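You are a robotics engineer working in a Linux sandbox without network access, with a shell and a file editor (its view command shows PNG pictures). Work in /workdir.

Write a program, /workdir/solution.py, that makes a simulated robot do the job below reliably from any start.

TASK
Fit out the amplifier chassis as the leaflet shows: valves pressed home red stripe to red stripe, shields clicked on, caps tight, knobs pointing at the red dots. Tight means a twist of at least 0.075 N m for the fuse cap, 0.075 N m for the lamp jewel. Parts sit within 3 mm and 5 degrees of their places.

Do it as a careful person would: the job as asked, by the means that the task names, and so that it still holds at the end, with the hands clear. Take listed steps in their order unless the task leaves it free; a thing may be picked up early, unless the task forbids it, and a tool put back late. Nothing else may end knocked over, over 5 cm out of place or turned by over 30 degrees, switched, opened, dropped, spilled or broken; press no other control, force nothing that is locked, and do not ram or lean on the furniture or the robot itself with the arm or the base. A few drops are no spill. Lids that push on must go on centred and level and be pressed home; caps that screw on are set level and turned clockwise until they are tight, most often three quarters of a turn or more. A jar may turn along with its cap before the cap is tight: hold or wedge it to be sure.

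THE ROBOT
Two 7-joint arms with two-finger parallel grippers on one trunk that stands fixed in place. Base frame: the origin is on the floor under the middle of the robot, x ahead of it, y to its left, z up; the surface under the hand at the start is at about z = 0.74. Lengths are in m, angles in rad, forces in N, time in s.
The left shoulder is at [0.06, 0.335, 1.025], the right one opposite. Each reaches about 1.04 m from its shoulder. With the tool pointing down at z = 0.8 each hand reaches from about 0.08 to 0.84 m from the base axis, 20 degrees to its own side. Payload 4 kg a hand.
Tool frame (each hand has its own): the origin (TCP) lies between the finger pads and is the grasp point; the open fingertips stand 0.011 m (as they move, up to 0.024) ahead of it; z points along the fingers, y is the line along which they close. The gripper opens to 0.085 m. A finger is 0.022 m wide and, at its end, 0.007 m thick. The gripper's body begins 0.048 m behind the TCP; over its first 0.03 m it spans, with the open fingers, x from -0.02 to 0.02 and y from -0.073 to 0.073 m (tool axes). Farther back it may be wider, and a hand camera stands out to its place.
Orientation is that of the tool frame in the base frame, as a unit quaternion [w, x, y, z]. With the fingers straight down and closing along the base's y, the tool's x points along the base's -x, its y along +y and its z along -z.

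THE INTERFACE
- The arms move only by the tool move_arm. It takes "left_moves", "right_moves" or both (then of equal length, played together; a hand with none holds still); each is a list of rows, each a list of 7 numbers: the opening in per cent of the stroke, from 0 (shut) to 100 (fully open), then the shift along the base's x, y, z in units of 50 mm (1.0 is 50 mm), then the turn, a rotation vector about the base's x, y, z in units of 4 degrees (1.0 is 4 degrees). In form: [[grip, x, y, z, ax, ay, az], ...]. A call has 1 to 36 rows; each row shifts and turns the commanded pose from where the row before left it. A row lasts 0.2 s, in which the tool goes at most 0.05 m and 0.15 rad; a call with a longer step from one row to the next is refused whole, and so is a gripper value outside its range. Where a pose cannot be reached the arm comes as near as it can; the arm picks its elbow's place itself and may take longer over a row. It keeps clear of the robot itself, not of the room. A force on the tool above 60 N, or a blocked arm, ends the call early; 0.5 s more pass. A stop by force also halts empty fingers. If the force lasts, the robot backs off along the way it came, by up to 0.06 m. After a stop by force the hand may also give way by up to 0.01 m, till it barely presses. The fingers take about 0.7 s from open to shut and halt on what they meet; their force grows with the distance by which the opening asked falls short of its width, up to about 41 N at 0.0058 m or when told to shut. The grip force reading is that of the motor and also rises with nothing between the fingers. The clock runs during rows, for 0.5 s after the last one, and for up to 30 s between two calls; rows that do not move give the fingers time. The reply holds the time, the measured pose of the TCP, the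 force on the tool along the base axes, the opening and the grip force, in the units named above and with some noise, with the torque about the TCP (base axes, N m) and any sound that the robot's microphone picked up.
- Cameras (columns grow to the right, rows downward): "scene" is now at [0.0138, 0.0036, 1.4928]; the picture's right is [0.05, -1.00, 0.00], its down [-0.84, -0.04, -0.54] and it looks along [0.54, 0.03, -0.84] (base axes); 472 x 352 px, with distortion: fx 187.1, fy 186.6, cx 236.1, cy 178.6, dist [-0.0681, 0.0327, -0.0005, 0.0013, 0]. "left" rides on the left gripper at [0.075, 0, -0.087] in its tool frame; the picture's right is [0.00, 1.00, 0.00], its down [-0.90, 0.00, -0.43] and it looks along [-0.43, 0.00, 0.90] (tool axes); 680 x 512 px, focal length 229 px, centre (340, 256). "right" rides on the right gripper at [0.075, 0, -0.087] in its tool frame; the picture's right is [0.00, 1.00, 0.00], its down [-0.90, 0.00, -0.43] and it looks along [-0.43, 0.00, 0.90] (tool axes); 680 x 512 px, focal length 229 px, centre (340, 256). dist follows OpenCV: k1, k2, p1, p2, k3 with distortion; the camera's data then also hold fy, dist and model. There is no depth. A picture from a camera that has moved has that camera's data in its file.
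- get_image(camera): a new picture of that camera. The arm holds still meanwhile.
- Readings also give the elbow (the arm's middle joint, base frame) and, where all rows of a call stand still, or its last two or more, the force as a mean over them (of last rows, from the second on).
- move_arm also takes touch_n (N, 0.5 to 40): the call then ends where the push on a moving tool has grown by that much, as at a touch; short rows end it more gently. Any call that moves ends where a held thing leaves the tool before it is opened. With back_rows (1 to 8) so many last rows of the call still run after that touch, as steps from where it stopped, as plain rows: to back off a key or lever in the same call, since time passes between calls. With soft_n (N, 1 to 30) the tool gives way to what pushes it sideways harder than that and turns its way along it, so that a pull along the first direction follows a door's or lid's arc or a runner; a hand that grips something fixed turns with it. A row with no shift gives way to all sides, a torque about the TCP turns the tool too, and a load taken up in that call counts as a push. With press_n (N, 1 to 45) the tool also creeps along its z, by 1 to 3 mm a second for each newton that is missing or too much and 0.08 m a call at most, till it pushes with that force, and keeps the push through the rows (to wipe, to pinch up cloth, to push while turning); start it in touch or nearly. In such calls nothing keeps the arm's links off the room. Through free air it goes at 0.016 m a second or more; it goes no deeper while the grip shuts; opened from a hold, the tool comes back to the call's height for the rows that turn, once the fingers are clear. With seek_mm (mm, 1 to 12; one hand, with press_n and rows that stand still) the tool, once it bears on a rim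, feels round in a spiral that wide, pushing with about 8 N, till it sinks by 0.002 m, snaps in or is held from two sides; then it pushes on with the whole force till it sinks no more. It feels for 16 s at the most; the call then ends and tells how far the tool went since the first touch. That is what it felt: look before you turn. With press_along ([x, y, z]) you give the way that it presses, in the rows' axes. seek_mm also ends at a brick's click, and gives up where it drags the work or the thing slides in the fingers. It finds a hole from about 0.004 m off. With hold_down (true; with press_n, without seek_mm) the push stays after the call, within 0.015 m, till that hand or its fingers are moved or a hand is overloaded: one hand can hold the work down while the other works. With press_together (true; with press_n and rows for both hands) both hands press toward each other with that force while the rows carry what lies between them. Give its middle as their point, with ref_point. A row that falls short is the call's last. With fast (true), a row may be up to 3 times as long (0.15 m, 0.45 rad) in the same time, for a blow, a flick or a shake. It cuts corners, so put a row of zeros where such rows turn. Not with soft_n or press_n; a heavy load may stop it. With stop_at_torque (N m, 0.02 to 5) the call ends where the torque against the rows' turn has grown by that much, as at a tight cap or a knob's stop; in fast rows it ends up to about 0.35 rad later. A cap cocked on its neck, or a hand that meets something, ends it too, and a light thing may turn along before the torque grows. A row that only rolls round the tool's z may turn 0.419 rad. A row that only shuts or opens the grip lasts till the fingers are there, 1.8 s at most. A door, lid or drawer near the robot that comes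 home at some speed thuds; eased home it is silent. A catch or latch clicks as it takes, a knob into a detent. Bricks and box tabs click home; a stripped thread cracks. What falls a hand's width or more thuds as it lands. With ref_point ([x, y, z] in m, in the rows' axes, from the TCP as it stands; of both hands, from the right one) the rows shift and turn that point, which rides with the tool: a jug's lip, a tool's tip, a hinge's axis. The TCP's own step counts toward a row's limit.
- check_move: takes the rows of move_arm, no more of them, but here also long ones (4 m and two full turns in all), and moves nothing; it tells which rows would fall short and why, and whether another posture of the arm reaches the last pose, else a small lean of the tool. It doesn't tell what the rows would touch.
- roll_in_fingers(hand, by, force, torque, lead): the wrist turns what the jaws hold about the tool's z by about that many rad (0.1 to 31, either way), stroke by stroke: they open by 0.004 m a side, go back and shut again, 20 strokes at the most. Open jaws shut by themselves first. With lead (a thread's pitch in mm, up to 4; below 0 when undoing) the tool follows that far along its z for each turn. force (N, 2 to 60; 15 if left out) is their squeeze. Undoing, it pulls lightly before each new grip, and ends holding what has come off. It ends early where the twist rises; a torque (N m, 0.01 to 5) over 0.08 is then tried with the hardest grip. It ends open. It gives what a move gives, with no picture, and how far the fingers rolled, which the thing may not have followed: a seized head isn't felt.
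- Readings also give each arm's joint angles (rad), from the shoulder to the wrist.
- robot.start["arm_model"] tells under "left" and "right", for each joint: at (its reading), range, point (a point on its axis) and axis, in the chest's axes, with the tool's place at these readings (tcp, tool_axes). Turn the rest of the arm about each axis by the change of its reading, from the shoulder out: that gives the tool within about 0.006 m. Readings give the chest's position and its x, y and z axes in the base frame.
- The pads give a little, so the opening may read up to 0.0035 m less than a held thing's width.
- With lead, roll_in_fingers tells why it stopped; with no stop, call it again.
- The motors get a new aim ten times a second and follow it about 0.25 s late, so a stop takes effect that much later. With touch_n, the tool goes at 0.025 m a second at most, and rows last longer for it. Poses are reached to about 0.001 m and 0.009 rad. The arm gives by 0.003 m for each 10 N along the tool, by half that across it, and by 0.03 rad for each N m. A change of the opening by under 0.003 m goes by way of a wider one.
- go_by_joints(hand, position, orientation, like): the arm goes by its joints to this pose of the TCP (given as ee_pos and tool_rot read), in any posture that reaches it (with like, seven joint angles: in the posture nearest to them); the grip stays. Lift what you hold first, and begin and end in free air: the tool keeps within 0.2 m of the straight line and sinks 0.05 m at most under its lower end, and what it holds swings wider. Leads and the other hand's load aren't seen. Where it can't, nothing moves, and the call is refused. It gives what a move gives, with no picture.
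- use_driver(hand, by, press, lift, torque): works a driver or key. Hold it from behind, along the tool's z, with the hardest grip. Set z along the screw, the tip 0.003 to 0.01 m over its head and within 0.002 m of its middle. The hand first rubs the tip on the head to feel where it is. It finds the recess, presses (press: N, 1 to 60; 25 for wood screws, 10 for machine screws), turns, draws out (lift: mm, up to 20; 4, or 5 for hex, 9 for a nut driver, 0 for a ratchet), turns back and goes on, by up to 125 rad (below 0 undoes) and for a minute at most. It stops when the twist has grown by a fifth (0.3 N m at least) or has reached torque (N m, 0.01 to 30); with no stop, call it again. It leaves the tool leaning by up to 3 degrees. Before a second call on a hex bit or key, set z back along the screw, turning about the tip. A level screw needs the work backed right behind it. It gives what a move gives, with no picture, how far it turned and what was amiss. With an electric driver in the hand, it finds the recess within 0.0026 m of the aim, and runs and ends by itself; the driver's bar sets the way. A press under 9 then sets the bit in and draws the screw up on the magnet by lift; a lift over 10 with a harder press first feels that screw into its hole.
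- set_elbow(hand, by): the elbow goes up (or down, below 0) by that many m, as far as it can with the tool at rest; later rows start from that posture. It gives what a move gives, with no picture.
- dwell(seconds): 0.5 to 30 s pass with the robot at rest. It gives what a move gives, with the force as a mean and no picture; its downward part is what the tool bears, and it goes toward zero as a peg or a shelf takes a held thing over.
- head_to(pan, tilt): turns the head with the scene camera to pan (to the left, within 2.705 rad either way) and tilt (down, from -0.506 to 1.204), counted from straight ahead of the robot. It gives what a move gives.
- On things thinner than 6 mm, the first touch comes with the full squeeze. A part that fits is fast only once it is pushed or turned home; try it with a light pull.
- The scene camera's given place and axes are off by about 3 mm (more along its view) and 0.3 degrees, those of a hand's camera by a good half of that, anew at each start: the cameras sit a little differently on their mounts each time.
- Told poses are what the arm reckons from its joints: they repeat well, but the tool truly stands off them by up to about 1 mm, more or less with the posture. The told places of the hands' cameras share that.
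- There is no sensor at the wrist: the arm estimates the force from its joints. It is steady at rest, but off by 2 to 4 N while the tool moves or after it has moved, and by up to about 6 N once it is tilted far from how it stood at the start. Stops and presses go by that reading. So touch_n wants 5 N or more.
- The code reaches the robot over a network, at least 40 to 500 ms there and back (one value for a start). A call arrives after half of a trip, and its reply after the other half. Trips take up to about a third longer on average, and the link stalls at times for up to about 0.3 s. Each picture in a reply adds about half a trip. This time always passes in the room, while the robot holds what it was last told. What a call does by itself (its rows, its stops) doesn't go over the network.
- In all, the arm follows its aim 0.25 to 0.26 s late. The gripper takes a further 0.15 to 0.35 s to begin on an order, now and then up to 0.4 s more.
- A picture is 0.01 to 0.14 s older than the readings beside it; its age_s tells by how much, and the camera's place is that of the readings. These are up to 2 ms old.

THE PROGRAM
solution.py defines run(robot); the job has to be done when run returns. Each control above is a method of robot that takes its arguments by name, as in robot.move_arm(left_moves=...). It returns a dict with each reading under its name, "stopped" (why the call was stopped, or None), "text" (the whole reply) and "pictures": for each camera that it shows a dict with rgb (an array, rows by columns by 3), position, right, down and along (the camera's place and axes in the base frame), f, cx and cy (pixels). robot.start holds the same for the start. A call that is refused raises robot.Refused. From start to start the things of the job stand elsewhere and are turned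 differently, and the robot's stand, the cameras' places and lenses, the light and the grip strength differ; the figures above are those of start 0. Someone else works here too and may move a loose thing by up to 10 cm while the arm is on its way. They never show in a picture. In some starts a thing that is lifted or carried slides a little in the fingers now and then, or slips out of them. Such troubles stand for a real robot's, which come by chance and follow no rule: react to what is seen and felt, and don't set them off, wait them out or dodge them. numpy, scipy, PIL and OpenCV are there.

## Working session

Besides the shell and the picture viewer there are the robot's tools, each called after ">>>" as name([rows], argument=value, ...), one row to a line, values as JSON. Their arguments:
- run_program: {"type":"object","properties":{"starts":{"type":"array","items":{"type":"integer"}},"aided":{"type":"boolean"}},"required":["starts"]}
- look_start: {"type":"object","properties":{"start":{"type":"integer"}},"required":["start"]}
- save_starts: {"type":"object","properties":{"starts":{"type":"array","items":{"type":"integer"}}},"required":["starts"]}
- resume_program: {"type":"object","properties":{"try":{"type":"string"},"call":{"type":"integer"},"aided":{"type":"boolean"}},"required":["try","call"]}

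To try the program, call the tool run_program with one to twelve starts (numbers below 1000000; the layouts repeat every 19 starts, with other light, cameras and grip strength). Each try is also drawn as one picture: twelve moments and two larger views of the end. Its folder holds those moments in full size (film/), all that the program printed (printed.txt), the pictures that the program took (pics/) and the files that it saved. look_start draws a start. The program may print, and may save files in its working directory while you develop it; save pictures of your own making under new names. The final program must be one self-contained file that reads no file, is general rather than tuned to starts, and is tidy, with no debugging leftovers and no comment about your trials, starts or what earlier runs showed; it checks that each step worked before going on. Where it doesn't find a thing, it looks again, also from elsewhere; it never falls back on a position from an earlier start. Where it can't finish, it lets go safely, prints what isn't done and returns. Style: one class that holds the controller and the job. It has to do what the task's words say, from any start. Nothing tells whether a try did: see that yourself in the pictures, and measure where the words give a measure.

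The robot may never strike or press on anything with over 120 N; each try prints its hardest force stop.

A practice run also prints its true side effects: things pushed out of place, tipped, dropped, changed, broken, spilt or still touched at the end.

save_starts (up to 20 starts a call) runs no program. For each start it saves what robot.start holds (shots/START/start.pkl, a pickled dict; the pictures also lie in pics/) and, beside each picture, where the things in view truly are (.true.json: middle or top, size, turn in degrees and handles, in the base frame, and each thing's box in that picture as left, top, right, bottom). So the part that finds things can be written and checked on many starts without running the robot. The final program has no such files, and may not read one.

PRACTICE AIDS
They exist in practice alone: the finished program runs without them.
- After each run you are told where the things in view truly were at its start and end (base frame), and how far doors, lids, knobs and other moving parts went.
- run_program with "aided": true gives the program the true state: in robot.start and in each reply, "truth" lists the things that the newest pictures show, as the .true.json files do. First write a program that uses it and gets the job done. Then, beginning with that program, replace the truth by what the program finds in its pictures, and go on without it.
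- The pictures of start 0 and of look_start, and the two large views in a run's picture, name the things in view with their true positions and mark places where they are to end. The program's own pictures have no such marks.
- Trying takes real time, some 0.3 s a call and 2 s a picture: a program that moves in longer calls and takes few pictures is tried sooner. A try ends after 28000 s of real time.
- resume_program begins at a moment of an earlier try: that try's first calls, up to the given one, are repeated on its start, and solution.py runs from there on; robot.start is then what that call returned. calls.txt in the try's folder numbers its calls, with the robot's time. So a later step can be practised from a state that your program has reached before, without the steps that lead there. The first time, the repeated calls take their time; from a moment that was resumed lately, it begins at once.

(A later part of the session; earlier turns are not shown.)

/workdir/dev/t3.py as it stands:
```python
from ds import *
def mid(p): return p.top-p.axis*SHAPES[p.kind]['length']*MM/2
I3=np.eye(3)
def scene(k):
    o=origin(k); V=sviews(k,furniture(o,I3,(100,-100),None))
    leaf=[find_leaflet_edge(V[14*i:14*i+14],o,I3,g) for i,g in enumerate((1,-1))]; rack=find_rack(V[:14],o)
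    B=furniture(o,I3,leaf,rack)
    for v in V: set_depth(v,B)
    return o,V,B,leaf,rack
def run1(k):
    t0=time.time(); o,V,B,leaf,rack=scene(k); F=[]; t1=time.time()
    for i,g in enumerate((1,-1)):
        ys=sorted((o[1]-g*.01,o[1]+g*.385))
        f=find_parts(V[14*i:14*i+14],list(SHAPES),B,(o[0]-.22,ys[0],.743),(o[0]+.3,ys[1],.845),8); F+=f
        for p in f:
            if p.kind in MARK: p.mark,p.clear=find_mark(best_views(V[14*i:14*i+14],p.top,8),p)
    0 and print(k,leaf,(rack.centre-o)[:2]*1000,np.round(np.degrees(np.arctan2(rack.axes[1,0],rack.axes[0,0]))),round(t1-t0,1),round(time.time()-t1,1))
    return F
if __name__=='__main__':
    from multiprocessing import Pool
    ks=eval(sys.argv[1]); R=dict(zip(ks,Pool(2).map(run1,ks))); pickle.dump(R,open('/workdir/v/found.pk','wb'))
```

```bash
cd /workdir && sed -n 431,850p src/e_job.py
```

```text
        kind, sequels = grip.kind, []
        for price, way in sorted((price + 2.5 * tried.count(way), way) for way, price in ways_on(grip).items()):
            plans = []
            if price >= bound:
                break
            if way == 'insert' and (marks is not None or kind not in MARK or blind):
                plans = list(self.plan_insertions(hand, grip, marks, things, bound - price))
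            elif way == 'pass':
                reach = [leeway(OTHER[hand], *tool_poses(grips(kind)[0], site.top + STANDOFF * EZ, EZ)).max()
                         for site in self.open_sites(kind)]
                plans = [Record(way=way, cost=np.array([0.6 + min(strain(max(reach)), 3)]))]
            elif way != 'insert':
                rests = [(s + EZ * length_of(kind), EZ) for s in spots] if way == 'stand' else [
                    (s + EZ * radius_of(kind) + axis * length_of(kind) / 2, axis) for s in spots for axis in (EX, -EX)]
                pos, axes = (np.concatenate(p) for p in zip(*(tool_poses(grip, *rest) for rest in rests)))
                cost = self.pose_costs(hand, open_width(kind), pos[::3], axes[::3], things, 0, bound - price, 16)
                k = [cost.argmin()]
                plans = [Record(way=way, cost=cost[k], pos=pos[::3][k], axes=axes[::3][k])]
            for plan in plans:
                plan.cost = plan.cost + price
                bound = min(bound, plan.cost.max())
            sequels += plans
        return sequels

    def plan_grip(self, hands, parts, in_the_way=(), bound=np.inf, blind=False):
        """The cheapest way for one of the hands to take one of the parts, counting what has to follow; or None.

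        A blind plan takes it that a mark not seen so far will turn out to lie well.
        """
        kind, best = parts[0].kind, None
        spots, scenery = self.free_spots(parts[0]), [self.scenery(part) for part in parts]
        for least, _, grip in sorted((g.cost + min(ways_on(g).values()), k, g) for k, g in enumerate(grips(kind))):
            if least >= bound:
                break
            for hand, (part, things) in product(hands, zip(parts, scenery)):
                pos, axes = tool_poses(grip, part.top, part.axis)
                tips = fingertips(pos, axes, open_width(kind))
                digging = (tips[..., 2].min(1) < lowest(kind, part.top, part.axis) + 0.0008) & (not in_the_way)
                cost = np.where(digging, np.inf, 3 * self.clutter_at(tips))
                cost = self.pose_costs(hand, open_width(kind), pos, axes, things + list(in_the_way), cost, bound - least)
                if not np.isfinite(cost).any():
                    continue
                cost += grip.cost + self.chance.uniform(0, 0.7 * self.doubts_about(part) + 1e-6, len(cost))
                marks = None if part.mark is None else part.mark @ axes
                for sequel in self.plan_sequels(hand, grip, marks, things, spots, bound - cost.min(), blind=blind):
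                    total = cost + sequel.cost
                    if total.min() < bound:
                        bound, k = total.min(), total.argmin()
                        best = Record(cost=bound, hand=hand, part=part, grip=grip, pos=pos[k], axes=axes[k], way=sequel.way)
        return best

    def plan_push(self, part):
        """The hand, first stance and last stance of shut fingers that push a part toward more room."""
        things, middle = self.scenery(part), middle_of(part)
        level = lowest(part.kind, part.top, part.axis) + 0.002
        for shift in shifts_to_room(part, things, self.origin[0] - 0.18):
            way = unit(shift)
            turns = [(0, 0, 0, *lean, bearing(way) + yaw) for lean in 0.7 * np.array(LEANS) for yaw in range(0, 360, 90)]
            spots = [(along * length_of(part.kind) * part.axis + aside * np.cross(EZ, way), back + radius_of(part.kind))
                     for along, aside, back in product((-0.33, 0, 0.33), (-0.006, 0, 0.006), (0.012, 0.018))]
            axes = np.tile(poses_of(turns)[1], (len(spots), 1, 1))
            aside, back = (np.repeat(column, len(turns), 0) for column in zip(*spots))
            pos = middle + aside - np.outer(back, way) - reach_of_tips(0) * axes[:, :, 2]
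            pos[:, 2] += level - fingertips(pos, axes, 0)[..., 2].min(1)
            tips = fingertips(pos, axes, 0)
            costs = {}
            for hand in SIDE:
                cost = 50 * abs(aside @ np.cross(EZ, way)) + abs(axes[:, :, 0] @ way) + 3 * self.clutter_at(tips)
                cost = self.pose_costs(hand, 0, pos, axes, things + [part], cost + self.chance.uniform(0, 0.5, len(cost)))
                for share in (0.4, 0.8, 1.2):
                    cost = self.pose_costs(hand, 0, pos + share * shift, axes, things, cost, most=60)
                costs[hand] = cost
            hand = min(SIDE, key=lambda h: costs[h].min())
            k = costs[hand].argmin()
            if costs[hand][k] < 14:
                return hand, stance(pos[k], axes[k]), stance(pos[k] + 1.2 * shift, axes[k])
        raise Mishap(f'no grip on the {part.kind}')

    # ------------------------------------------------------------ handling

    def push_out(self, part):
        """Push a part that is hemmed in to where the fingers can get round it."""
        self.doubts.append(middle_of(part))
        hand, first, last = self.plan_push(part)
        #D log('push', hand, rel(first[:3]), first[3:], (last - first)[:3] * 1000)
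        self.make_room(hand)
        self.set_opening(hand, 0)
        self.travel(hand, drawn_back(first))
        self.slide(hand, first, 0.005, touch_n=6)
        if self.is_at(hand, first, 0.004, 3):
            self.slide(hand, last, 0.003, touch_n=8)
            self.slide(hand, self.aim[hand] + 0.06 * (first - last))
        self.slide(hand, drawn_back(self.aim[hand]), 0.012)
        self.missing.append(self.aim[hand][:3])

    def grasp(self, plan, views, solids):
        """Take a part as planned, after a last look from just in front of it."""
        #D log('grasp', plan.hand, 'slant', plan.grip.slant, plan.way, plan.cost, stance(plan.pos, plan.axes)[3:]); keep('grasp', plan=plan, **state())
        hand, part, kind = plan.hand, plan.part, plan.part.kind
        self.make_room(hand)
        self.set_opening(hand, open_width(kind))
        self.travel(hand, drawn_back(stance(plan.pos, plan.axes)))
        view = self.snap(hand)
        glimpse = polish([view], kind, middle_of(part), part.axis, None, 'shift', (0.6,))
        if trust(glimpse) < 0.45 and solids and not self.doubts_about(part):
            self.doubts.append(middle_of(part))
            raise Mishap(f'the {kind} seems to have been moved')
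        views = views + [view, view]
        fresh = settle(views, part, solids) if solids else polish(views, kind, middle_of(part), part.axis, None, 'free', (1, 0.4))
        fresh.mark, _ = find_mark(views[:-1], fresh)
        #D log('  glimpse', trust(glimpse), vs(fresh))
        tilt = swing(part.axis, fresh.axis)
        goal = stance(middle_of(fresh) + tilt @ (plan.pos - middle_of(part)), tilt @ plan.axes)
        self.arrive(hand, drawn_back(goal, STANDOFF - 0.01))
        self.slide(hand, goal, 0.005, touch_n=8)
        if self.is_at(hand, goal, 0.004, 3):
            if self.read['stopped']:
                self.slide(hand, drawn_back(self.aim[hand], 0.001))
            self.set_opening(hand, 0)
            #D log('  shut', self.width(hand) * 1000, self.read[hand + '_grasp_force'], 'off', (self.pose(hand)[0] - goal[:3]) * 1000, 'F', self.read[hand + '_ft_force'])
            if 1.3 * radius_of(kind) < self.width(hand) < 2 * radius_of(kind) + 0.003:
                return self.note_hold(hand, fresh, plan.grip)
        self.doubts.append(middle_of(part))
        self.let_go(hand, kind)
        raise Mishap(f'the fingers missed the {kind}')

    def note_hold(self, hand, part, grip):
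        """Note how the part lies in the hand; the fingers have brought it into the plane between them."""
        pos, axes = self.pose(hand)
        held = placed(part, -axes.T @ pos, axes.T)
        held.top, held.axis = held.top * [1, 0, 1], unit(held.axis * [1, 0, 1])
        if held.mark is not None:
            held.mark = unit(held.mark - held.axis * (held.mark @ held.axis))
        held.slant, held.free, held.width, held.failed = grip.slant, grip.free, self.width(hand), []
        self.held[hand] = held

    def let_go(self, hand, kind):
        self.held[hand] = None
        self.set_opening(hand, open_width(kind))
        self.slide(hand, drawn_back(self.aim[hand]), 0.012)

    def pick_up(self, kind):
        parts = [p for p in self.loose if p.kind == kind and self.doubts_about(p) < 3]
        parts = sorted(parts, key=lambda p: 0.1 * self.doubts_about(p) - trust(p))[:len(self.open_sites(kind))]
        if not parts:
            self.doubts = []
            for hand in SIDE:
                self.survey(hand)
            self.surveys += 1
            return
        sure = [p for p in parts if trust(p) > 0.8] or parts[:1]
        plan = self.plan_grip(SIDE, [p for p in sure if self.is_astray(p)] or sure, blind=True)
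        part, views = self.inspect(plan.hand, plan.part) if plan else self.inspect(nearer_hand(sure[0].top), sure[0])
        plan = self.plan_grip(SIDE, [part])
        if not plan:
            #D keep('nogrip', part=part, **state())
            return self.push_out(part)
        self.grasp(plan, views, self.boxes)
        self.loose = [p for p in self.loose if p is not part]
        self.slide(plan.hand, self.aim[plan.hand] + 0.03 * UP, 0.005, touch_n=15)

    def bring_on(self, hand):
        """Take the held part one step nearer to its place."""
        held = self.held[hand]
        self.make_room(hand)
        marks = None if held.mark is None else held.mark[None]
        plans = self.plan_sequels(hand, held, marks, self.scenery(), self.free_spots(None), tried=held.failed)
        plan = min(plans, key=lambda p: p.cost[0])
        if not np.isfinite(plan.cost[0]):
            raise Mishap(f'no way on with the {held.kind}')
        held.failed.append(plan.way)
        #D log('on', hand, plan.way, plan.cost[0], stance(plan.pos[0], plan.axes[0])[3:] if plan.way != 'pass' else ''); keep('on', plan=plan, **state())
        if plan.way == 'insert':
            self.insert(hand, plan.site, plan.axes[0])
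        elif plan.way == 'pass':
            self.pass_on(hand)
        else:
            self.set_down(hand, stance(plan.pos[0], plan.axes[0]))

    def set_down(self, hand, goal):
        held = self.held[hand]
        self.travel(hand, goal + 0.018 * UP)
        self.slide(hand, goal - 0.004 * UP, 0.003, touch_n=5)
        part = placed(held, *self.pose(hand))
        part.top[2] += BENCH_Z - lowest(part.kind, part.top, part.axis)
        self.loose.append(Record(kind=part.kind, top=part.top, axis=part.axis, mark=part.mark, score=CLEAR[part.kind]))
        #D log('  down', vs(self.loose[-1]), 'above', (self.pose(hand)[0][2] - goal[2]) * 1000)
        self.let_go(hand, held.kind)

    def plan_meeting(self, giver):
        """Where the giver should hold its part for the other hand to take it, and how that hand will."""
        held, meetings, best = self.held[giver], [], None
        for z, tilt in product((0.11, 0.16), (-45, -20, 0, 20, 45, 70, 90)):
            axis = turn(EX, SIDE[giver] * tilt) @ EZ
            middle = np.array([min(self.origin[0] - 0.13, 0.46), 0, BENCH_Z + z])
            pos, axes = tool_poses(held, middle + axis * length_of(held.kind) / 2, axis)
            cost = 3 * z + ramp(SIDE[giver] * axes[:, 1, 2], -0.3, 0.3)
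            cost = self.pose_costs(giver, open_width(held.kind), pos, axes, self.scenery(), cost)
            meetings.append((cost.min(), stance(pos[cost.argmin()], axes[cost.argmin()])))
        for cost, goal in sorted(meetings, key=lambda m: m[0]):
            hand = [placed(b, *pose_of(goal)) for b in hand_boxes(open_width(held.kind))]
            plan = self.plan_grip([OTHER[giver]], [placed(held, *pose_of(goal))], hand, (best[0] if best else 14) - cost, blind=True)
            if plan:
                best = cost + plan.cost, goal, plan
        if not best:
            raise Mishap(f'the {held.kind} cannot be passed on')
        return best[1:]

    def pass_on(self, giver):
        taker, held = OTHER[giver], self.held[giver]
        goal, plan = self.plan_meeting(giver)
        self.travel(giver, goal)
        part = placed(held, *self.pose(giver))
        lean = stance(plan.pos, plan.axes)[3:5]
        views = self.look_at(taker, part, 3, [lean, lean / 2, (0, 0), lean / 2 + (0, 25), lean / 2 - (0, 25)])
        part = max((polish(views, held.kind, middle_of(part) - d * part.axis, part.axis, None, 'free') for d in (0, 0.006)), key=trust)
        part.mark, _ = find_mark(views, part)
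        #D log('  in air', goal[3:], vs(part), 'moved', (part.top - placed(held, *self.pose(giver)).top) * 1000)
        plan = self.plan_grip([taker], [part], self.other_hand(taker)) if trust(part) > 0.55 else None
        if not plan:
            raise Mishap(f'the {held.kind} cannot be taken over')
        self.grasp(plan, views, None)
        self.let_go(giver, held.kind)

    def study_load(self, hand, view):
        """Note how the held part has turned in the fingers, if the view shows that well enough."""
        held, (pos, axes) = self.held[hand], self.pose(hand)
        part = placed(held, pos, axes)
        if part.mark is not None:
            mark, doubt = refine_mark([(view, part)], part.mark)
            #D log('  load', vs(part), 'turned', wrap(bearing(mark) - bearing(part.mark)), 'sg', doubt)
            if doubt < 2 and angle(mark, part.mark) > (0 if held.kind == 'knob' else 4):
                held.mark = axes.T @ mark

    def seat_stance(self, hand, site, axes):
        """The tool's stance, turned about as these axes are, at which the held part sits in its place."""
        held = self.held[hand]
        axes = swing(axes @ held.axis, EZ) @ axes
        if site.mark is not None and held.mark is not None:
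            axes = turn(EZ, bearing(site.mark) - bearing(axes @ held.mark)) @ axes
        return stance(site.top - axes @ held.top, axes)

    def insert(self, hand, site, axes):
        self.travel(hand, self.seat_stance(hand, site, axes) + (site.way + 0.012) * UP)
        view = self.snap(hand)
        self.study_load(hand, view)
        seat = self.seat_stance(hand, site, axes)
        misses = [seen - self.origin - self.axes @ place for place, seen in sight_landmarks(view, self.origin, self.axes, 0.004)]
        #D log('  hover', vs(placed(self.held[hand], *self.pose(hand))), 'marks', len(misses), np.median(misses, 0) * 1000 if misses else '')
        if len(misses) > 1:
            seat[:2] += np.median(misses, 0)[:2]
        for twist in (0, 7, -7) if site.mark is not None and site.kind != 'knob' else (0, 0):
            goal = seat + [0, 0, 0, 0, 0, twist]
            self.arrive(hand, goal + (site.way + 0.009) * UP)
            if self.drive_home(hand, site, goal):
                return self.finish(hand, site)
            self.slide(hand, self.aim[hand] + (site.way + 0.004) * UP, 0.004, touch_n=30)
        raise Mishap(f'the {site.kind} did not go in')

    def drive_home(self, hand, site, seat):
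        """Lower the held part into its place and press it; returns whether it snapped in or went all the way."""
        def within(height):
            return self.snapped or self.pose(hand)[0][2] - seat[2] < height

        self.snapped = False
        self.slide(hand, seat - 0.004 * UP, 0.004, touch_n=6)
        #D log('  touch', (self.pose(hand)[0] - seat[:3]) * 1000, self.snapped, self.read[hand + '_ft_force'])
        if within(0.009) and not self.snapped:
            self.press(hand, site.force)
            #D log('  press', (self.pose(hand)[0] - seat[:3]) * 1000, self.snapped, self.read[hand + '_ft_force'])
        if not (within(0.004) if site.kind in SILENT else self.snapped):
            self.press(hand, site.force, seek_mm=3)
            #D log('  seek', (self.pose(hand)[0] - seat[:3]) * 1000, self.snapped, self.read[hand + '_ft_force'])
        return within(0.009 if site.kind in SILENT else 0.0015)

    def roll(self, hand, site, by, **options):
        """Turn a cap between the fingers along its thread, and count how far it has been turned."""
        self.held[hand] = None
        self.take_in(hand, self.robot.roll_in_fingers(hand=hand, by=by, force=15, lead=float(np.sign(by)), **options), False)
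        self.opening[hand] = self.width(hand)
        site.turned += np.copysign(float(re.search(r'fingers rolled: (\S+)', self.read['text'])[1]), by)

    def screw_down(self, hand, site):
        """Turn the cap till the twist shows it tight. One that binds at once is cocked, not tight."""
        for _ in range(4):
            self.roll(hand, site, 14, torque=TIGHT)
            if 'rose to the torque' in self.read['text']:
                return site.turned > LEAST_TURN
        return False

    def finish(self, hand, site):
        """Tighten the part if it screws on, let go of it and see how it sits."""
        site.part = Record(kind=site.kind, top=site.top, axis=EZ, mark=site.mark)
        site.tries += 1
        site.fast = self.screw_down(hand, site) if site.kind in SCREWED else site.kind == 'fuse' or self.snapped
        self.let_go(hand, site.kind)
        self.check(site, [self.snap(hand)] + self.look_at(hand, site.part, 2))

    def check(self, site, views):
        """Measure the part at a site, and note whether it sits as it should."""
        kind, middle = site.kind, middle_of(site)
        part = polish(views, kind, middle, EZ, None, 'slide', (0.8, 0.4, 0.2))
        other = max((polish(views, kind, middle + dz * EZ, EZ, None, 'free') for dz in (0.002, 0.007, 0.014)), key=trust)
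        #D gain = trust(other) - trust(part)
        if trust(other) > trust(part) + (0.15 if site.fast else 0.05) and other.top[2] > site.top[2] - 0.003:
            part = other
        part.mark, doubt = find_mark(views, part)
        site.part, site.done = part, False
        #D log('check', vs(part), 'sg', doubt, 'off', (part.top - site.top) * 1000, 'other', gain, (middle_of(other) - middle) * 1000, angle(other.axis, EZ), site.fast); keep('check', site=site, **state())
        if trust(part) < 0.45:
            site.part = None
            self.missing.append(site.top)
            return
        patience = min(site.tries - 1, 3)
        site.seated = np.linalg.norm(middle_of(part) - middle) < 0.0027 and angle(part.axis, EZ) < 4.5
        aligned = site.mark is None or part.mark is not None and angle(part.mark, site.mark) + doubt < 3.3 + 0.4 * patience
        site.done = site.seated and aligned and (site.fast or patience == 3 and kind not in SCREWED)

    def correct(self, site):
        """Take hold of a part that sits badly, and set it right in its place or lift it out for a new try."""
        plan = self.plan_grip(SIDE, [site.part])
        views = self.look_at(plan.hand if plan else nearer_hand(site.top), site.part, 3)
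        self.check(site, views)
        if site.done or not site.part:
            return
        plan = self.plan_grip(SIDE, [site.part])
        if not plan:
            raise Mishap(f'no grip on the {site.kind}')
        self.snapped = site.fast
        self.grasp(plan, views, None)
        hand, near = plan.hand, np.linalg.norm(site.part.top - site.top) < 0.006
        if plan.way == 'insert' and near and site.kind not in SCREWED and (site.tries % 3 or site.seated and site.fast):
            seat = self.seat_stance(hand, site, plan.axes)
            self.slide(hand, np.concatenate([self.aim[hand][:3] if site.seated else [*seat[:2], self.aim[hand][2]], seat[3:]]))
            if not (site.seated and self.snapped):
                self.press(hand, site.force + 4)
            return self.finish(hand, site)
        if site.turned:
            held = self.held[hand]
            self.roll(hand, site, -min(site.turned, 13) - 2)
            self.set_opening(hand, 0)
            self.held[hand], site.turned = held, 0
        site.part = None
        self.slide(hand, self.aim[hand] + (site.way + 0.012) * UP, 0.004, touch_n=35)

    # ------------------------------------------------------------ the steps

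    def holder(self):
        return next((hand for hand in SIDE if self.held[hand]), None)

    def fit_all(self, kind):
        """Fill every site of this kind; returns whether that was achieved."""
        self.shunned = []
        for _ in range(24 + 6 * len(self.open_sites(kind))):
            misfits = [site for site in self.open_sites(kind) if site.part]
            try:
                for hand in SIDE:
                    if self.is_wound(hand, 1.45):
                        self.park(hand)
                if self.holder():
                    self.bring_on(self.holder())
                elif self.missing:
                    self.search(self.missing.pop())
                elif misfits:
                    self.correct(misfits[0])
                elif self.open_sites(kind) and self.surveys < 5:
                    self.pick_up(kind)
                else:
                    break
            except (Mishap, self.robot.Refused) as trouble:
                print(f'{kind}: {trouble}')
        return not self.open_sites(kind)

    def do_job(self):
        self.find_chassis()
        for hand in SIDE:
            self.calibrate_hand(hand)
            self.survey(hand)
        self.surveys = 1
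        for kind, *_ in STEPS:
            if not self.fit_all(kind):
                return

    def put_down(self, hand):
        """Stand or lay the held part on a free spot of the bench."""
        plans = self.plan_sequels(hand, self.held[hand], None, self.scenery(), self.free_spots(None), tried=['insert', 'pass'] * 9)
        plan = min((p for p in plans if p.way in ('stand', 'lay')), key=lambda p: p.cost[0])
        self.set_down(hand, stance(plan.pos[0], plan.axes[0]))

    def lower_and_release(self, hand):
        self.slide(hand, np.concatenate([self.aim[hand][:2], [BENCH_Z], self.aim[hand][3:]]), 0.005, touch_n=5)
        self.let_go(hand, self.held[hand].kind)

    def stand_clear(self):
        """Put down whatever is still held and take both hands away from the work."""
        for hand in sorted(SIDE, key=lambda h: bool(self.held[h])):
            for release in (self.put_down, self.put_down, self.put_down, self.lower_and_release, self.lower_and_release):
                try:
                    if self.held[hand]:
                        release(hand)
                    self.park(hand)
                    break
                except (Mishap, self.robot.Refused) as trouble:
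                    print(f'{hand} hand: {trouble}')

    def run(self):
        try:
            self.do_job()
        except (Mishap, self.robot.Refused) as trouble:
            print(f'stopped: {trouble}')
        if self.boxes:
            self.stand_clear()
        left = [kind for kind, *_ in STEPS if self.open_sites(kind) or not self.sites]
        print('not done: ' + ', '.join(left) if left else 'all parts are fitted')


def run(robot):
    ChassisFitter(robot).run()
```

```bash
cd /workdir && cat dev/ed.py dev/pz.py dev/b1.py dev/tail.py dev/q3.py dev/q10.py; ls dev v | head -120
```

```text
def sub(f,*pairs):
    p='/workdir/src/'+f; s=open(p).read()
    for a,b in zip(pairs[::2],pairs[1::2]):
        assert s.count(a)==1,(s.count(a),a)
        s=s.replace(a,b)
    open(p,'w').write(s)
"""helpers on job pictures"""
from ds import *
import re
def num(f): return int(re.findall(r'(\d+)\.pkl?$',f)[0])
def pics(run): return sorted(glob.glob(f'/workdir/runs/{run}/p[0-9]*.pkl'),key=num)
def rawview(p):
    v=make_view(p,p['mount']); v.pos=v.pos-p['offset']; return v
def dview(p,boxes):
    v=rawview(p); return develop(v,boxes+p['other'],hand_mask(v,*p['pose'],p['width']),p['bench'])
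def crop(v,point,half=0.03,size=240,up=EZ):
    """virtual camera looking at point"""
    z=unit(point-v.pos); x=unit(np.cross(z,up)); y=np.cross(z,x)
    g=plane_grid(point,np.stack([y,x],1),size//2,size//2,half*2/size)
    return cv2.remap(v.rgb,np.float32(project(v,g)),None,cv2.INTER_CUBIC)
def sheet(ims,cols,f='/workdir/v/a.png',labels=None):
    h,w=ims[0].shape[:2]; rows=(len(ims)+cols-1)//cols
    W=np.zeros((rows*h,cols*w,3),np.uint8)
    for i,im in enumerate(ims):
        im=np.ascontiguousarray(im)
        if labels: cv2.putText(im,labels[i],(2,12),cv2.FONT_HERSHEY_SIMPLEX,0.4,(255,255,0),1)
        W[i//cols*h:(i//cols+1)*h,i%cols*w:(i%cols+1)*w]=im
    save(W,f)
TN={'fuse':'fuse','pilot bulb':'bulb','fuse cap':'fuse cap','lamp jewel':'jewel','small valve':'small valve','valve shield':'shield','power valve':'power valve','rectifier valve':'rectifier','amplifier knob':'knob'}
def shots(run,a,b,name,pick=lambda t:True,half=0.045,size=220,up=EX):
    ims,lab=[],[]
    for f in pics(run):
        if a<=num(f)<=b:
            p=L(f); T=[t for t in p['truth'] or [] if TN.get(t['name'])==name and pick(t)]
            if T:
                v=rawview(p); t=min(T,key=lambda t:np.linalg.norm(t['centre']-v.pos)); ims.append(crop(v,np.array(t['centre']),half,size,up)); lab.append(f"{run[4:]} {num(f)} t{t['tilt']} d{np.linalg.norm(t['centre']-v.pos):.2f}")
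    return ims,lab
"""near-view benchmark: every 'seen' line of the aided runs, per kind"""
from pz import *
np.set_printoptions(precision=1,suppress=True,linewidth=220)
def cases(kind,runs='01[6-9]*',word='seen'):
    for d in sorted(glob.glob('/workdir/runs/'+runs)):
        run=os.path.basename(d); G=sorted(glob.glob(d+'/grasp_*.pk'),key=num)
        if not G: continue
        S=L(G[0]); F=pics(run)
        for l in open(d+'/log.txt'):
            m=re.match(r'\d+#(\d+) '+word+r' (?:\w+ )?'+kind+r'@\[(.*?)\]',l)
            if m:
                P=[L(f) for f in [f for f in F if num(f)<=int(m[1])][-3:]]; c=S['origin']+np.array(m[2].split(),float)*MM
                T=[t for p in P for t in p['truth'] or [] if TN.get(t['name'])==kind and np.linalg.norm(t['centre']-c)<.02]
                if T: yield f'{run[4:]}#{m[1]}',[dview(p,S['boxes']) for p in P],S['boxes'],T[-1]
def true_axis(V,kind,t):
    if t['tilt']<3: return EZ
    A=np.array([turn(EZ,a)@turn(EY,t['tilt'])@EZ for a in range(0,360,4)])
    return A[merit(V,kind,t['centre']+A*length_of(kind)/2,A,None).argmax()]


# ---------------------------------------------------------------- dev only
import pickle, time, traceback, resource, builtins
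np.set_printoptions(precision=1, suppress=True, linewidth=250)
TN = {'fuse': 'fuse', 'pilot bulb': 'bulb', 'fuse cap': 'fuse cap', 'lamp jewel': 'jewel', 'small valve': 'small valve', 'valve shield': 'shield',
      'power valve': 'power valve', 'rectifier valve': 'rectifier', 'amplifier knob': 'knob'}
DEV = Record(f=None, job=None, truth=[], n=0, t0=time.time(), call=0)


def log(*a):
    print0(f"{DEV.job.read['clock'] if DEV.job else 0:.0f}#{DEV.call}", *[f'{x:.2f}' if isinstance(x, (float, np.floating)) else x for x in a], file=DEV.f)


print0 = builtins.print


def print(*a):
    log('!!', *a)
    if 'fitted' in a[0] or 'not done' in a[0]:
        print0(*a)


def rel(p):
    return np.round((p - DEV.job.origin) * 1000).astype(int)


def vs(part):
    """part against the latest truth"""
    m = middle_of(part)
    s = f'{part.kind}@{rel(m)} tilt {angle(part.axis, EZ):.0f}' + (f' tr {trust(part):.2f}' if hasattr(part, 'score') else '')
    if part.kind in MARK:
        s += ' mark ' + ('None' if part.mark is None else f'{bearing(part.mark):.1f}')
    for truth in DEV.truth[::-1]:
        T = [t for t in truth if TN.get(t['name']) == part.kind and np.linalg.norm(t['centre'] - m) < 0.02]
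        if T:
            t = min(T, key=lambda t: np.linalg.norm(t['centre'] - m))
            s += f" |err {(m - t['centre']) * 1000} ttilt {t['tilt']}"
            if part.kind in MARK and part.mark is not None and t['tilt'] < 8:
                s += f" merr {wrap(bearing(part.mark) - t['yaw'] - (90 if part.kind == 'knob' else -90)):.1f}"
            break
    return s


def keep(name, **data):
    pickle.dump(data, open(f'{name}_{DEV.call}.pk', 'wb'))


def state():
    j = DEV.job
    return {k: v for k, v in vars(j).items() if k not in ('robot', 'read', 'floor')} | {'read': {k: v for k, v in j.read.items() if k not in ('pictures', 'arm_model')}}


class Proxy:
    def __init__(s, r):
        s.r, s.start, s.Refused = r, r.start, r.Refused

    def __getattr__(s, name):
        def call(**k):
            try:
                reply = getattr(s.r, name)(**k)
            except s.Refused as e:
                log('REFUSED', name, e)
                raise
            DEV.call += 1
            if name == 'get_image':
                DEV.truth = (DEV.truth + [reply.get('truth') or []])[-3:]
                h = k['camera']
                if h in SIDE:
                    j = DEV.job
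                    pickle.dump(dict(reply['pictures'][h], hand=h, pose=j.pose(h), width=j.width(h), mount=j.mount[h], offset=j.offset[h], truth=reply.get('truth'),
                                     other=j.other_hand(h), bench=j.bench_colour[h], held=j.held[h]), open(f'p{DEV.call}.pkl', 'wb'))
            elif name == 'check_move':
                if 'every row' not in reply['text']:
                    log('  check', reply['text'][:330])
            else:
                extra = [l for l in reply['text'].split('\n') if not l.startswith(('left_', 'right_', 'chest', 'head', 'clock', 'stopped')) and 'allow a turn' not in l and l]
                stop = reply['stopped'] or ''
                if extra or stop and 'as much as was asked' not in stop:
                    log('  >', name, {a: b for a, b in k.items() if 'moves' not in a and a not in ('press_along', 'hand')}, stop[:200], extra)
            return reply
        return call


def run(robot):
    DEV.f = open('log.txt', 'w', buffering=1)
    DEV.job = ChassisFitter(Proxy(robot))
    try:
        DEV.job.run()
    except Exception:
        log(traceback.format_exc())
        print0('CRASH')
    log('END cpu', time.process_time(), 'real', time.time() - DEV.t0, 'MB', resource.getrusage(0).ru_maxrss // 1024)
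from t7 import *
N={'bulb':1,'fuse':1,'jewel':1,'fuse cap':1,'small valve':3,'shield':3,'power valve':2,'rectifier':1,'knob':4,'thumb nut':0}
for k in range(19):
    f=load(k); o=f.origin; s=''
    for kind,n in N.items():
        for p in sorted([p for p in f.loose if p.kind==kind],key=lambda p:-trust(p))[n:]:
            s+=f' {kind}{np.round((middle_of(p)-o)*1000).astype(int)}{angle(p.axis,EZ):.0f}/{trust(p):.2f}'.replace('  ',' ')
    print(k,s)
from pz import *
np.set_printoptions(precision=2,suppress=True,linewidth=220)
for name,V,B,m,a in L('../v/lying.pk'):
    fits=[polish(V,'small valve',m,s*a,B,'swivel') for s in (1,-1)]
    p=fits[0]; ss=np.array([2,5,10,14,44,48,53,56]); R=[]
    for v in V:
        side=unit(np.cross(p.axis,v.pos-m)); pts=p.top+(ss[:,None,None]-58)*MM*p.axis+np.linspace(-5,5,9)[:,None]*MM*side
        px=project(v,pts); t=unit(project(v,pts+p.axis*MM)-px); e=(lookup(v.edges,px)[...,:2]-128.)/60
        par=e[...,0]*(t[...,1]**2-t[...,0]**2)-e[...,1]*2*t[...,0]*t[...,1]
        c=channels(lookup(v.colour,px)); seen=lookup(v.depth,px)*MM>(pts-v.pos)@v.axes[:,2]-.004
        R.append([np.where(seen,x,np.nan).mean(1) for x in (par,c[2],c[3]*10)])
    R=np.nanmean(R,0); print(name,len(V),np.array([trust(f) for f in fits]),'par',R[0],'gb',R[1],'busy',R[2])
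dev:
C.pk
C0.pk
T.pk
__pycache__
b1.py
b2.py
ba.py
base.py
build.sh
chas.py
col.py
data.py
ds.py
e1.py
e10.py
e2.py
e3.py
e4.py
e5.py
e6.py
e7.py
e8.py
e9.py
ed.py
geo.py
m1.py
m1b.py
m2.py
m3.py
m4.py
m5.py
mos.py
mos2.py
nw.py
prof.py
pz.py
q1.py
q10.py
q11.py
q12.py
q2.py
q3.py
q4.py
q5.py
q6.py
q7.py
q8.py
q9.py
sheet.py
sol.py
sol_dev.py
st1.py
t1.py
t2.py
t2b.py
t3.py
t3b.py
t4.py
t5.py
t6.py
t7.py
tail.py
truth.py
vw.py

v:
a.png
b.png
c.png
curves.pk
d.png
found.pk
lay0.pk
lay1.pk
lay10.pk
lay11.pk
lay12.pk
lay13.pk
lay14.pk
lay15.pk
lay16.pk
lay17.pk
lay18.pk
lay2.pk
lay3.pk
lay4.pk
lay5.pk
lay6.pk
lay7.pk
lay8.pk
lay9.pk
lying.pk
m0.png
m1.pk
m1.png
m2.pk
m3.pk
```

```bash
cd /workdir && cat dev/t7.py dev/st1.py dev/build.sh; ls runs | tail -20
```

```text
"""planning-only dry run on the stored layouts"""
from ds import *
import t3
class Fake:
    class Refused(Exception): pass
    def __init__(s,k):
        s.start=L(f'/workdir/shots/{k}/start.pkl'); s.r=dict(s.start); s.r['left_joint angles']=s.r['right_joint angles']=[0,.3,0,1,0,1,0]; s.t=0; s.notes=[]
    def check_move(s,**k): return {'text':'every row is in reach'}
    def go_by_joints(s,hand,position,orientation,like):
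        r=s.r=dict(s.r); r[hand+'_ee_pos']=np.array(position); r[hand+'_tool_rot']=np.array(orientation); s.notes.append('JOINTS'); return r
    def move_arm(s,left_moves=None,right_moves=None,**k):
        h,rows=('left',left_moves) if left_moves else ('right',right_moves); r=s.r=dict(s.r)
        for row in rows:
            assert np.linalg.norm(row[1:4])<=1 and np.linalg.norm(row[4:])*4<8.59,row
            w,x,y,z=r[h+'_tool_rot']; q=(Rotation.from_rotvec(np.array(row[4:])*4,degrees=True)*Rotation.from_quat([x,y,z,w])).as_quat()
            r[h+'_tool_rot']=q[[3,0,1,2]]; r[h+'_ee_pos']=np.array(r[h+'_ee_pos'])+np.array(row[1:4])*.05; r[h+'_gripper_width']=row[0]*.00085 or .02
        s.t+=.2*len(rows)+.8; r['stopped']=None; r['text']=''; return r
def prep(k):
    o,V,B,leaf,rack=t3.scene(k); F=[]
    f=ChassisFitter(Fake(k)); f.leaflet,f.rack=leaf,rack; f.lay_out(o,np.eye(3))
    for i,g in enumerate((1,-1)):
        low=o[:2]+[-.22,min(-g*.01,g*.4)]; f.remember(V[14*i:14*i+14],low,low+[.51,.41],8)
    pickle.dump((o,leaf,rack,f.loose,f.clutter),open(f'/workdir/v/lay{k}.pk','wb'))
def load(k):
    o,leaf,rack,loose,cl=L(f'/workdir/v/lay{k}.pk'); f=ChassisFitter(Fake(k)); f.leaflet,f.rack=leaf,rack; f.lay_out(o,np.eye(3)); f.loose=loose; f.clutter=cl; f.surveys=1
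    tv=f.travel
    def travel(h,g):
        a=f.aim[h].copy()
        try: tv(h,g)
        except Mishap:
            f.robot.notes.append(f'noway {h} {np.round(np.r_[(a[:3]-o)*1000,a[3:]])}->{np.round(np.r_[(g[:3]-o)*1000,g[3:]])}')
            pickle.dump(dict(hand=h,start=a,goal=g,things=f.things(h),haze=f.haze(),held=f.held[h],width=f.width(h),o=o),open(f'/workdir/v/nw{k}_{len(f.robot.notes)}.pk','wb')); raise
    f.travel=travel
    f.snap=lambda h:None; f.check_loads=lambda s:None
    return f
def dry(k):
    f=load(k); f.read=f.robot.r; out=[]; t0=time.process_time()
    def take(plan):
        f.make_room(plan.hand); f.set_opening(plan.hand,open_width(plan.part.kind)); g=stance(plan.pos,plan.axes); f.travel(plan.hand,drawn_back(g)); f.slide(plan.hand,g); f.note_hold(plan.hand,plan.part,plan.grip)
    for kind,*_ in STEPS:
        s=''
        for it in range(14):
            try:
                h=f.holder()
                if h:
                    held=f.held[h]; f.make_room(h)
                    plan=min(f.plan_sequels(h,held,None if held.mark is None else held.mark[None],f.scenery(),f.free_spots(None),tried=held.failed),key=lambda p:p.cost[0]); held.failed.append(plan.way)
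                    if plan.way=='insert':
                        seat=f.seat_stance(h,plan.site,plan.axes[0]); f.travel(h,seat+(plan.site.way+.012)*UP); f.slide(h,seat); plan.site.part=Record(kind=kind,top=plan.site.top,axis=EZ,mark=plan.site.mark); plan.site.done=True; f.let_go(h,kind); f.look_at(h,plan.site.part,2)
                    elif plan.way=='pass':
                        g,p=f.plan_meeting(h); f.travel(h,g); le=stance(p.pos,p.axes)[3:5]; f.look_at(p.hand,p.part,3,[le,le/2,(0,0)])
                        if p.part.mark is None and kind in MARK: p.part.mark=across(p.part.axis)[0]
                        p=f.plan_grip([p.hand],[p.part],f.other_hand(p.hand)); take(p); f.let_go(h,kind); s+=f'[pass {np.round(g[3:5])} {p.grip.slant} {p.way} {p.cost:.1f}]'
                    else:
                        f.set_down(h,stance(plan.pos[0],plan.axes[0])); s+=f'[{plan.way}]'
                        if f.loose[-1].mark is None and kind in MARK: f.loose[-1].mark=across(f.loose[-1].axis)[0]
                elif f.open_sites(kind):
                    parts=sorted([p for p in f.loose if p.kind==kind and trust(p)>.6],key=lambda p:-trust(p))[:len(f.open_sites(kind))]
                    if not parts: s+=' NOPART'; break
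                    t=time.process_time(); plan=f.plan_grip(SIDE,parts,blind=True); t=time.process_time()-t
                    if not plan:
                        h,a,b=f.plan_push(parts[0]); f.push_out(parts[0]); parts[0].top=parts[0].top+(b-a)[:3]/1.2; s+=' PUSH'; continue
                    if plan.cost>2 or plan.grip.slant or t>1: s+=f' {plan.hand[0]}{plan.grip.slant} {plan.way} {plan.cost:.1f} ({t:.0f}s)'
                    f.look_at(plan.hand,plan.part,3); take(plan); f.loose=[p for p in f.loose if p is not plan.part]; f.slide(plan.hand,f.aim[plan.hand]+.03*UP)
                else: break
            except Mishap as e: s+=f' !{e}'
        f.held=dict.fromkeys(SIDE)
        if s: out.append(kind+':'+s)
    return f'{k} cpu {time.process_time()-t0:.0f} sim {f.robot.t:.0f} '+' | '.join(out)+''.join('\n      '+n for n in f.robot.notes[:6])
if __name__=='__main__':
    from multiprocessing import Pool
    for r in Pool(2).imap(eval(sys.argv[1]),eval(sys.argv[2])):
        if r: print(r,flush=True)
import re,glob,sys,collections
D=collections.defaultdict(list)
for f in glob.glob('/workdir/runs/'+sys.argv[1]+'/log.txt'):
    for l in open(f):
        m=re.match(r'\d+#\d+ +(seen|unclear|check|glimpse) (?:left |right )?([0-9.]+ )?([a-z ]+)@.*? tr ([0-9.]+)',l)
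        if m: D[m[3],{'unclear':'seen'}.get(m[1],m[1]),'|err' in l or len(sys.argv)>2].append(float(m[2] or m[4]))
for k in sorted(D):
    v=sorted(D[k]); print(k,len(v),v[:3],v[len(v)//2],v[-1])
#!/bin/sh
# build.sh        -> dev/sol.py (clean) and dev/sol_dev.py (with the #D log lines and dev/tail.py)
# build.sh dev|final -> also copies one of them to solution.py
cd /workdir; cat src/[a-z]_*.py | grep -v '^ *#D ' > dev/sol.py
(cat src/[a-z]_*.py | sed 's/^\( *\)#D /\1/'; cat dev/tail.py) > dev/sol_dev.py
[ "$1" = dev ] && cp dev/sol_dev.py solution.py
[ "$1" = final ] && cp dev/sol.py solution.py
python3 -c "import ast;ast.parse(open('dev/sol.py').read());ast.parse(open('dev/sol_dev.py').read())"
013_start24
013_start25
013_start26
013_start27
013_start28
013_start29
013_start30
014_start0
014_start19
015_start0
015_start4
015_start5
016_start1
016_start10
016_start12
016_start13
016_start17
016_start18
016_start7
016_start8
```

```bash
cd /workdir && grep -h 'check .*merr' runs/01[56]_*/log.txt | sed -E 's/.*check ([a-z ]+)@.* mark ([-0-9.]+) .*merr ([-0-9.]+) sg ([0-9.]+).*/\1 \2 \3 \4/' | awk '{k=$1; n=NF; a[k]=a[k]" "$(n-1)"/"$n} END{for(k in a) print k":"a[k]}'; grep -n 'power valve' runs/016_start8/log.txt | cut -c1-230 | tail -12
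```

```text
2125#1322: gain/0.01
1719#1064: gain/0.05
1947#1243: gain/0.00
1925#1225: gain/0.01
1868#1182: gain/0.03
1835#1155: gain/0.00
1610#1014: gain/0.14
1595#1003: gain/0.00
2308#1446: gain/0.03
2274#1427: gain/0.01
1880#1171: gain/0.03
1058#660: gain/0.02
small: 1.1/0.95 2.0/0.74 -0.2/0.90 1.2/1.14 -0.3/0.83 0.2/0.71 0.9/0.63 0.2/0.92 1.3/1.17 1.2/0.69 -0.1/0.96 0.4/1.19 1.4/1.51 -0.5/0.76 -0.3/0.92 -0.3/0.66 1.4/0.71 -0.3/0.85 0.1/0.85 0.3/0.88 1.0/0.91 0.3/0.79 -1.0/0.70 0.3/0.78 0.1/0.92 -0.1/0.74 -0.3/0.92 1.1/0.88 0.9/0.65 -0.3/0.82 0.7/1.25
1760#1109: gain/0.03
1297#825: gain/0.00
1890#1180: gain/0.09
1206#754: gain/0.07
978#608: gain/0.01
1005#626: gain/0.00
1174#754: gain/0.01
1216#763: gain/0.02
rectifier: 1.2/0.73 -4.7/0.82 -0.4/0.66 1.8/0.65 1.0/0.56 -2.3/0.76 1.0/0.49 -0.5/0.79
power: 0.8/0.51 -2.5/0.47 -0.9/0.49 -0.6/0.73 -2.1/0.66 1.1/0.68 0.3/0.50 1.7/0.74 -0.7/0.47 2.0/0.73 -0.0/0.82 0.9/0.57 0.2/0.55 0.2/0.66 -0.3/0.76 3.2/0.65 2.1/0.78
1712#1078: gain/0.00
1131#697: gain/0.04
2157#1349: gain/0.01
2027#1261: gain/0.03
1859#1153: gain/0.01
1646#1041: gain/0.06
2256#1416: gain/0.05
1852#1144: gain/0.03
knob: -0.7/0.45 -0.6/0.47 0.5/0.49 -0.7/0.42 0.2/0.49 0.4/0.48 -1.0/0.48 -0.3/0.47 -0.0/0.50 0.6/0.56 -0.2/0.47 -0.1/0.48 0.2/0.48 -0.2/0.47 -1.0/0.49 -0.1/0.46 -0.4/0.46 -0.0/0.42 -0.7/0.49 -0.2/0.43 0.0/0.47 -0.2/0.46 -0.7/0.47 -0.1/0.48 -0.3/0.45 -0.0/0.48
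2209#1384: gain/0.04
1919#1199: gain/0.09
1270#817: gain/0.00
1199#772: gain/0.00
1916#1216: gain/0.03
1859#1173: gain/0.03
1634#1032: gain/0.01
1531#967: gain/0.04
1746#1084: gain/0.03
1698#1051: gain/0.04
1259#808: gain/0.02
1163#745: gain/0.04
1288#816: gain/0.13
1260#797: gain/0.02
1167#725: gain/0.00
968#599: gain/0.01
2366#1484: gain/0.05
2148#1340: gain/0.01
2115#1313: gain/0.04
1323#851: gain/0.00
2012#1279: gain/0.01
1825#1146: gain/0.03
1728#1089: gain/0.05
1250#788: gain/0.01
1177#734: gain/0.02
1141#706: gain/0.01
3:88#63    power valve[209 288 -15]0/1.08 power valve[ 85 213  -9]0/1.04 rectifier[ 27 266  -2]0/1.03 small valve[-31 214 -14]0/0.98 bulb[-154   -5  -43]0/0.93 small valve[ 27 214 -14]0/0.91 small valve[-106  345  -46]90/0.86 fuse
6:192#126    thumb nut[  39 -350  -51]0/1.17 thumb nut[ -17 -350  -51]0/1.17 thumb nut[  95 -350  -51]0/1.15 thumb nut[ -73 -350  -51]0/1.09 fuse cap[-146 -230  -47]0/1.02 shield[  86 -269  -23]0/0.97 knob[ -76 -292  -48]0/0.97 kn
117:1026#542 seen right power valve@[ 85 213  -9] tilt 0 tr 0.83 mark 125.0 |err [-0.  -1.7  0. ] ttilt 0 merr -0.0 sg 0.54 was 0.92
119:1033#546   glimpse 0.82 power valve@[ 86 213  -9] tilt 0 tr 0.90 mark 125.1 |err [ 0.6 -1.7  0. ] ttilt 0 merr 0.1
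122:1048#554   load power valve@[  0 -68  68] tilt 0 tr 0.90 mark 179.8 |err [ 1.5  0.1 -0.4] ttilt 1 merr -0.2 turned 4.06 sg 0.70
123:1048#554   hover power valve@[  0 -68  68] tilt 0 tr 0.90 mark -176.2 |err [ 1.5  0.1 -0.4] ttilt 1 merr 3.8 marks 6 [ 0.1 -0.2  0. ]
127:1075#568 check power valve@[  0 -68  41] tilt 0 tr 0.81 mark 179.2 |err [ 0.3 -0.7  0. ] ttilt 0 merr 3.2 sg 0.65 off [0.4 0.4 0. ] other 0.04 [ 0.3 -0.8  0.3] 1.26 True
128:1093#579 seen left power valve@[210 289 -15] tilt 0 tr 0.95 mark 65.0 |err [-0.4  0.3  0. ] ttilt 0 merr -0.0 sg 0.64 was 1.08
130:1101#583   glimpse 0.84 power valve@[209 289 -15] tilt 0 tr 0.96 mark 65.4 |err [-0.8 -0.1  0. ] ttilt 0 merr 0.4
133:1121#591   load power valve@[  0 -17  68] tilt 0 tr 0.96 mark 179.8 |err [0.3 0.5 0.6] ttilt 0 merr -0.2 turned 3.61 sg 5.20
134:1121#591   hover power valve@[  0 -17  68] tilt 0 tr 0.96 mark 179.8 |err [0.3 0.5 0.6] ttilt 0 merr -0.2 marks 5 [-0.1 -0.2  0. ]
138:1146#605 check power valve@[ -1 -18  41] tilt 0 tr 0.80 mark -177.9 |err [-1.  -0.9  0. ] ttilt 0 merr 2.1 sg 0.78 off [-1.   0.2  0. ] other 0.03 [-0.8  0.2  0.1] 0.91 True
```

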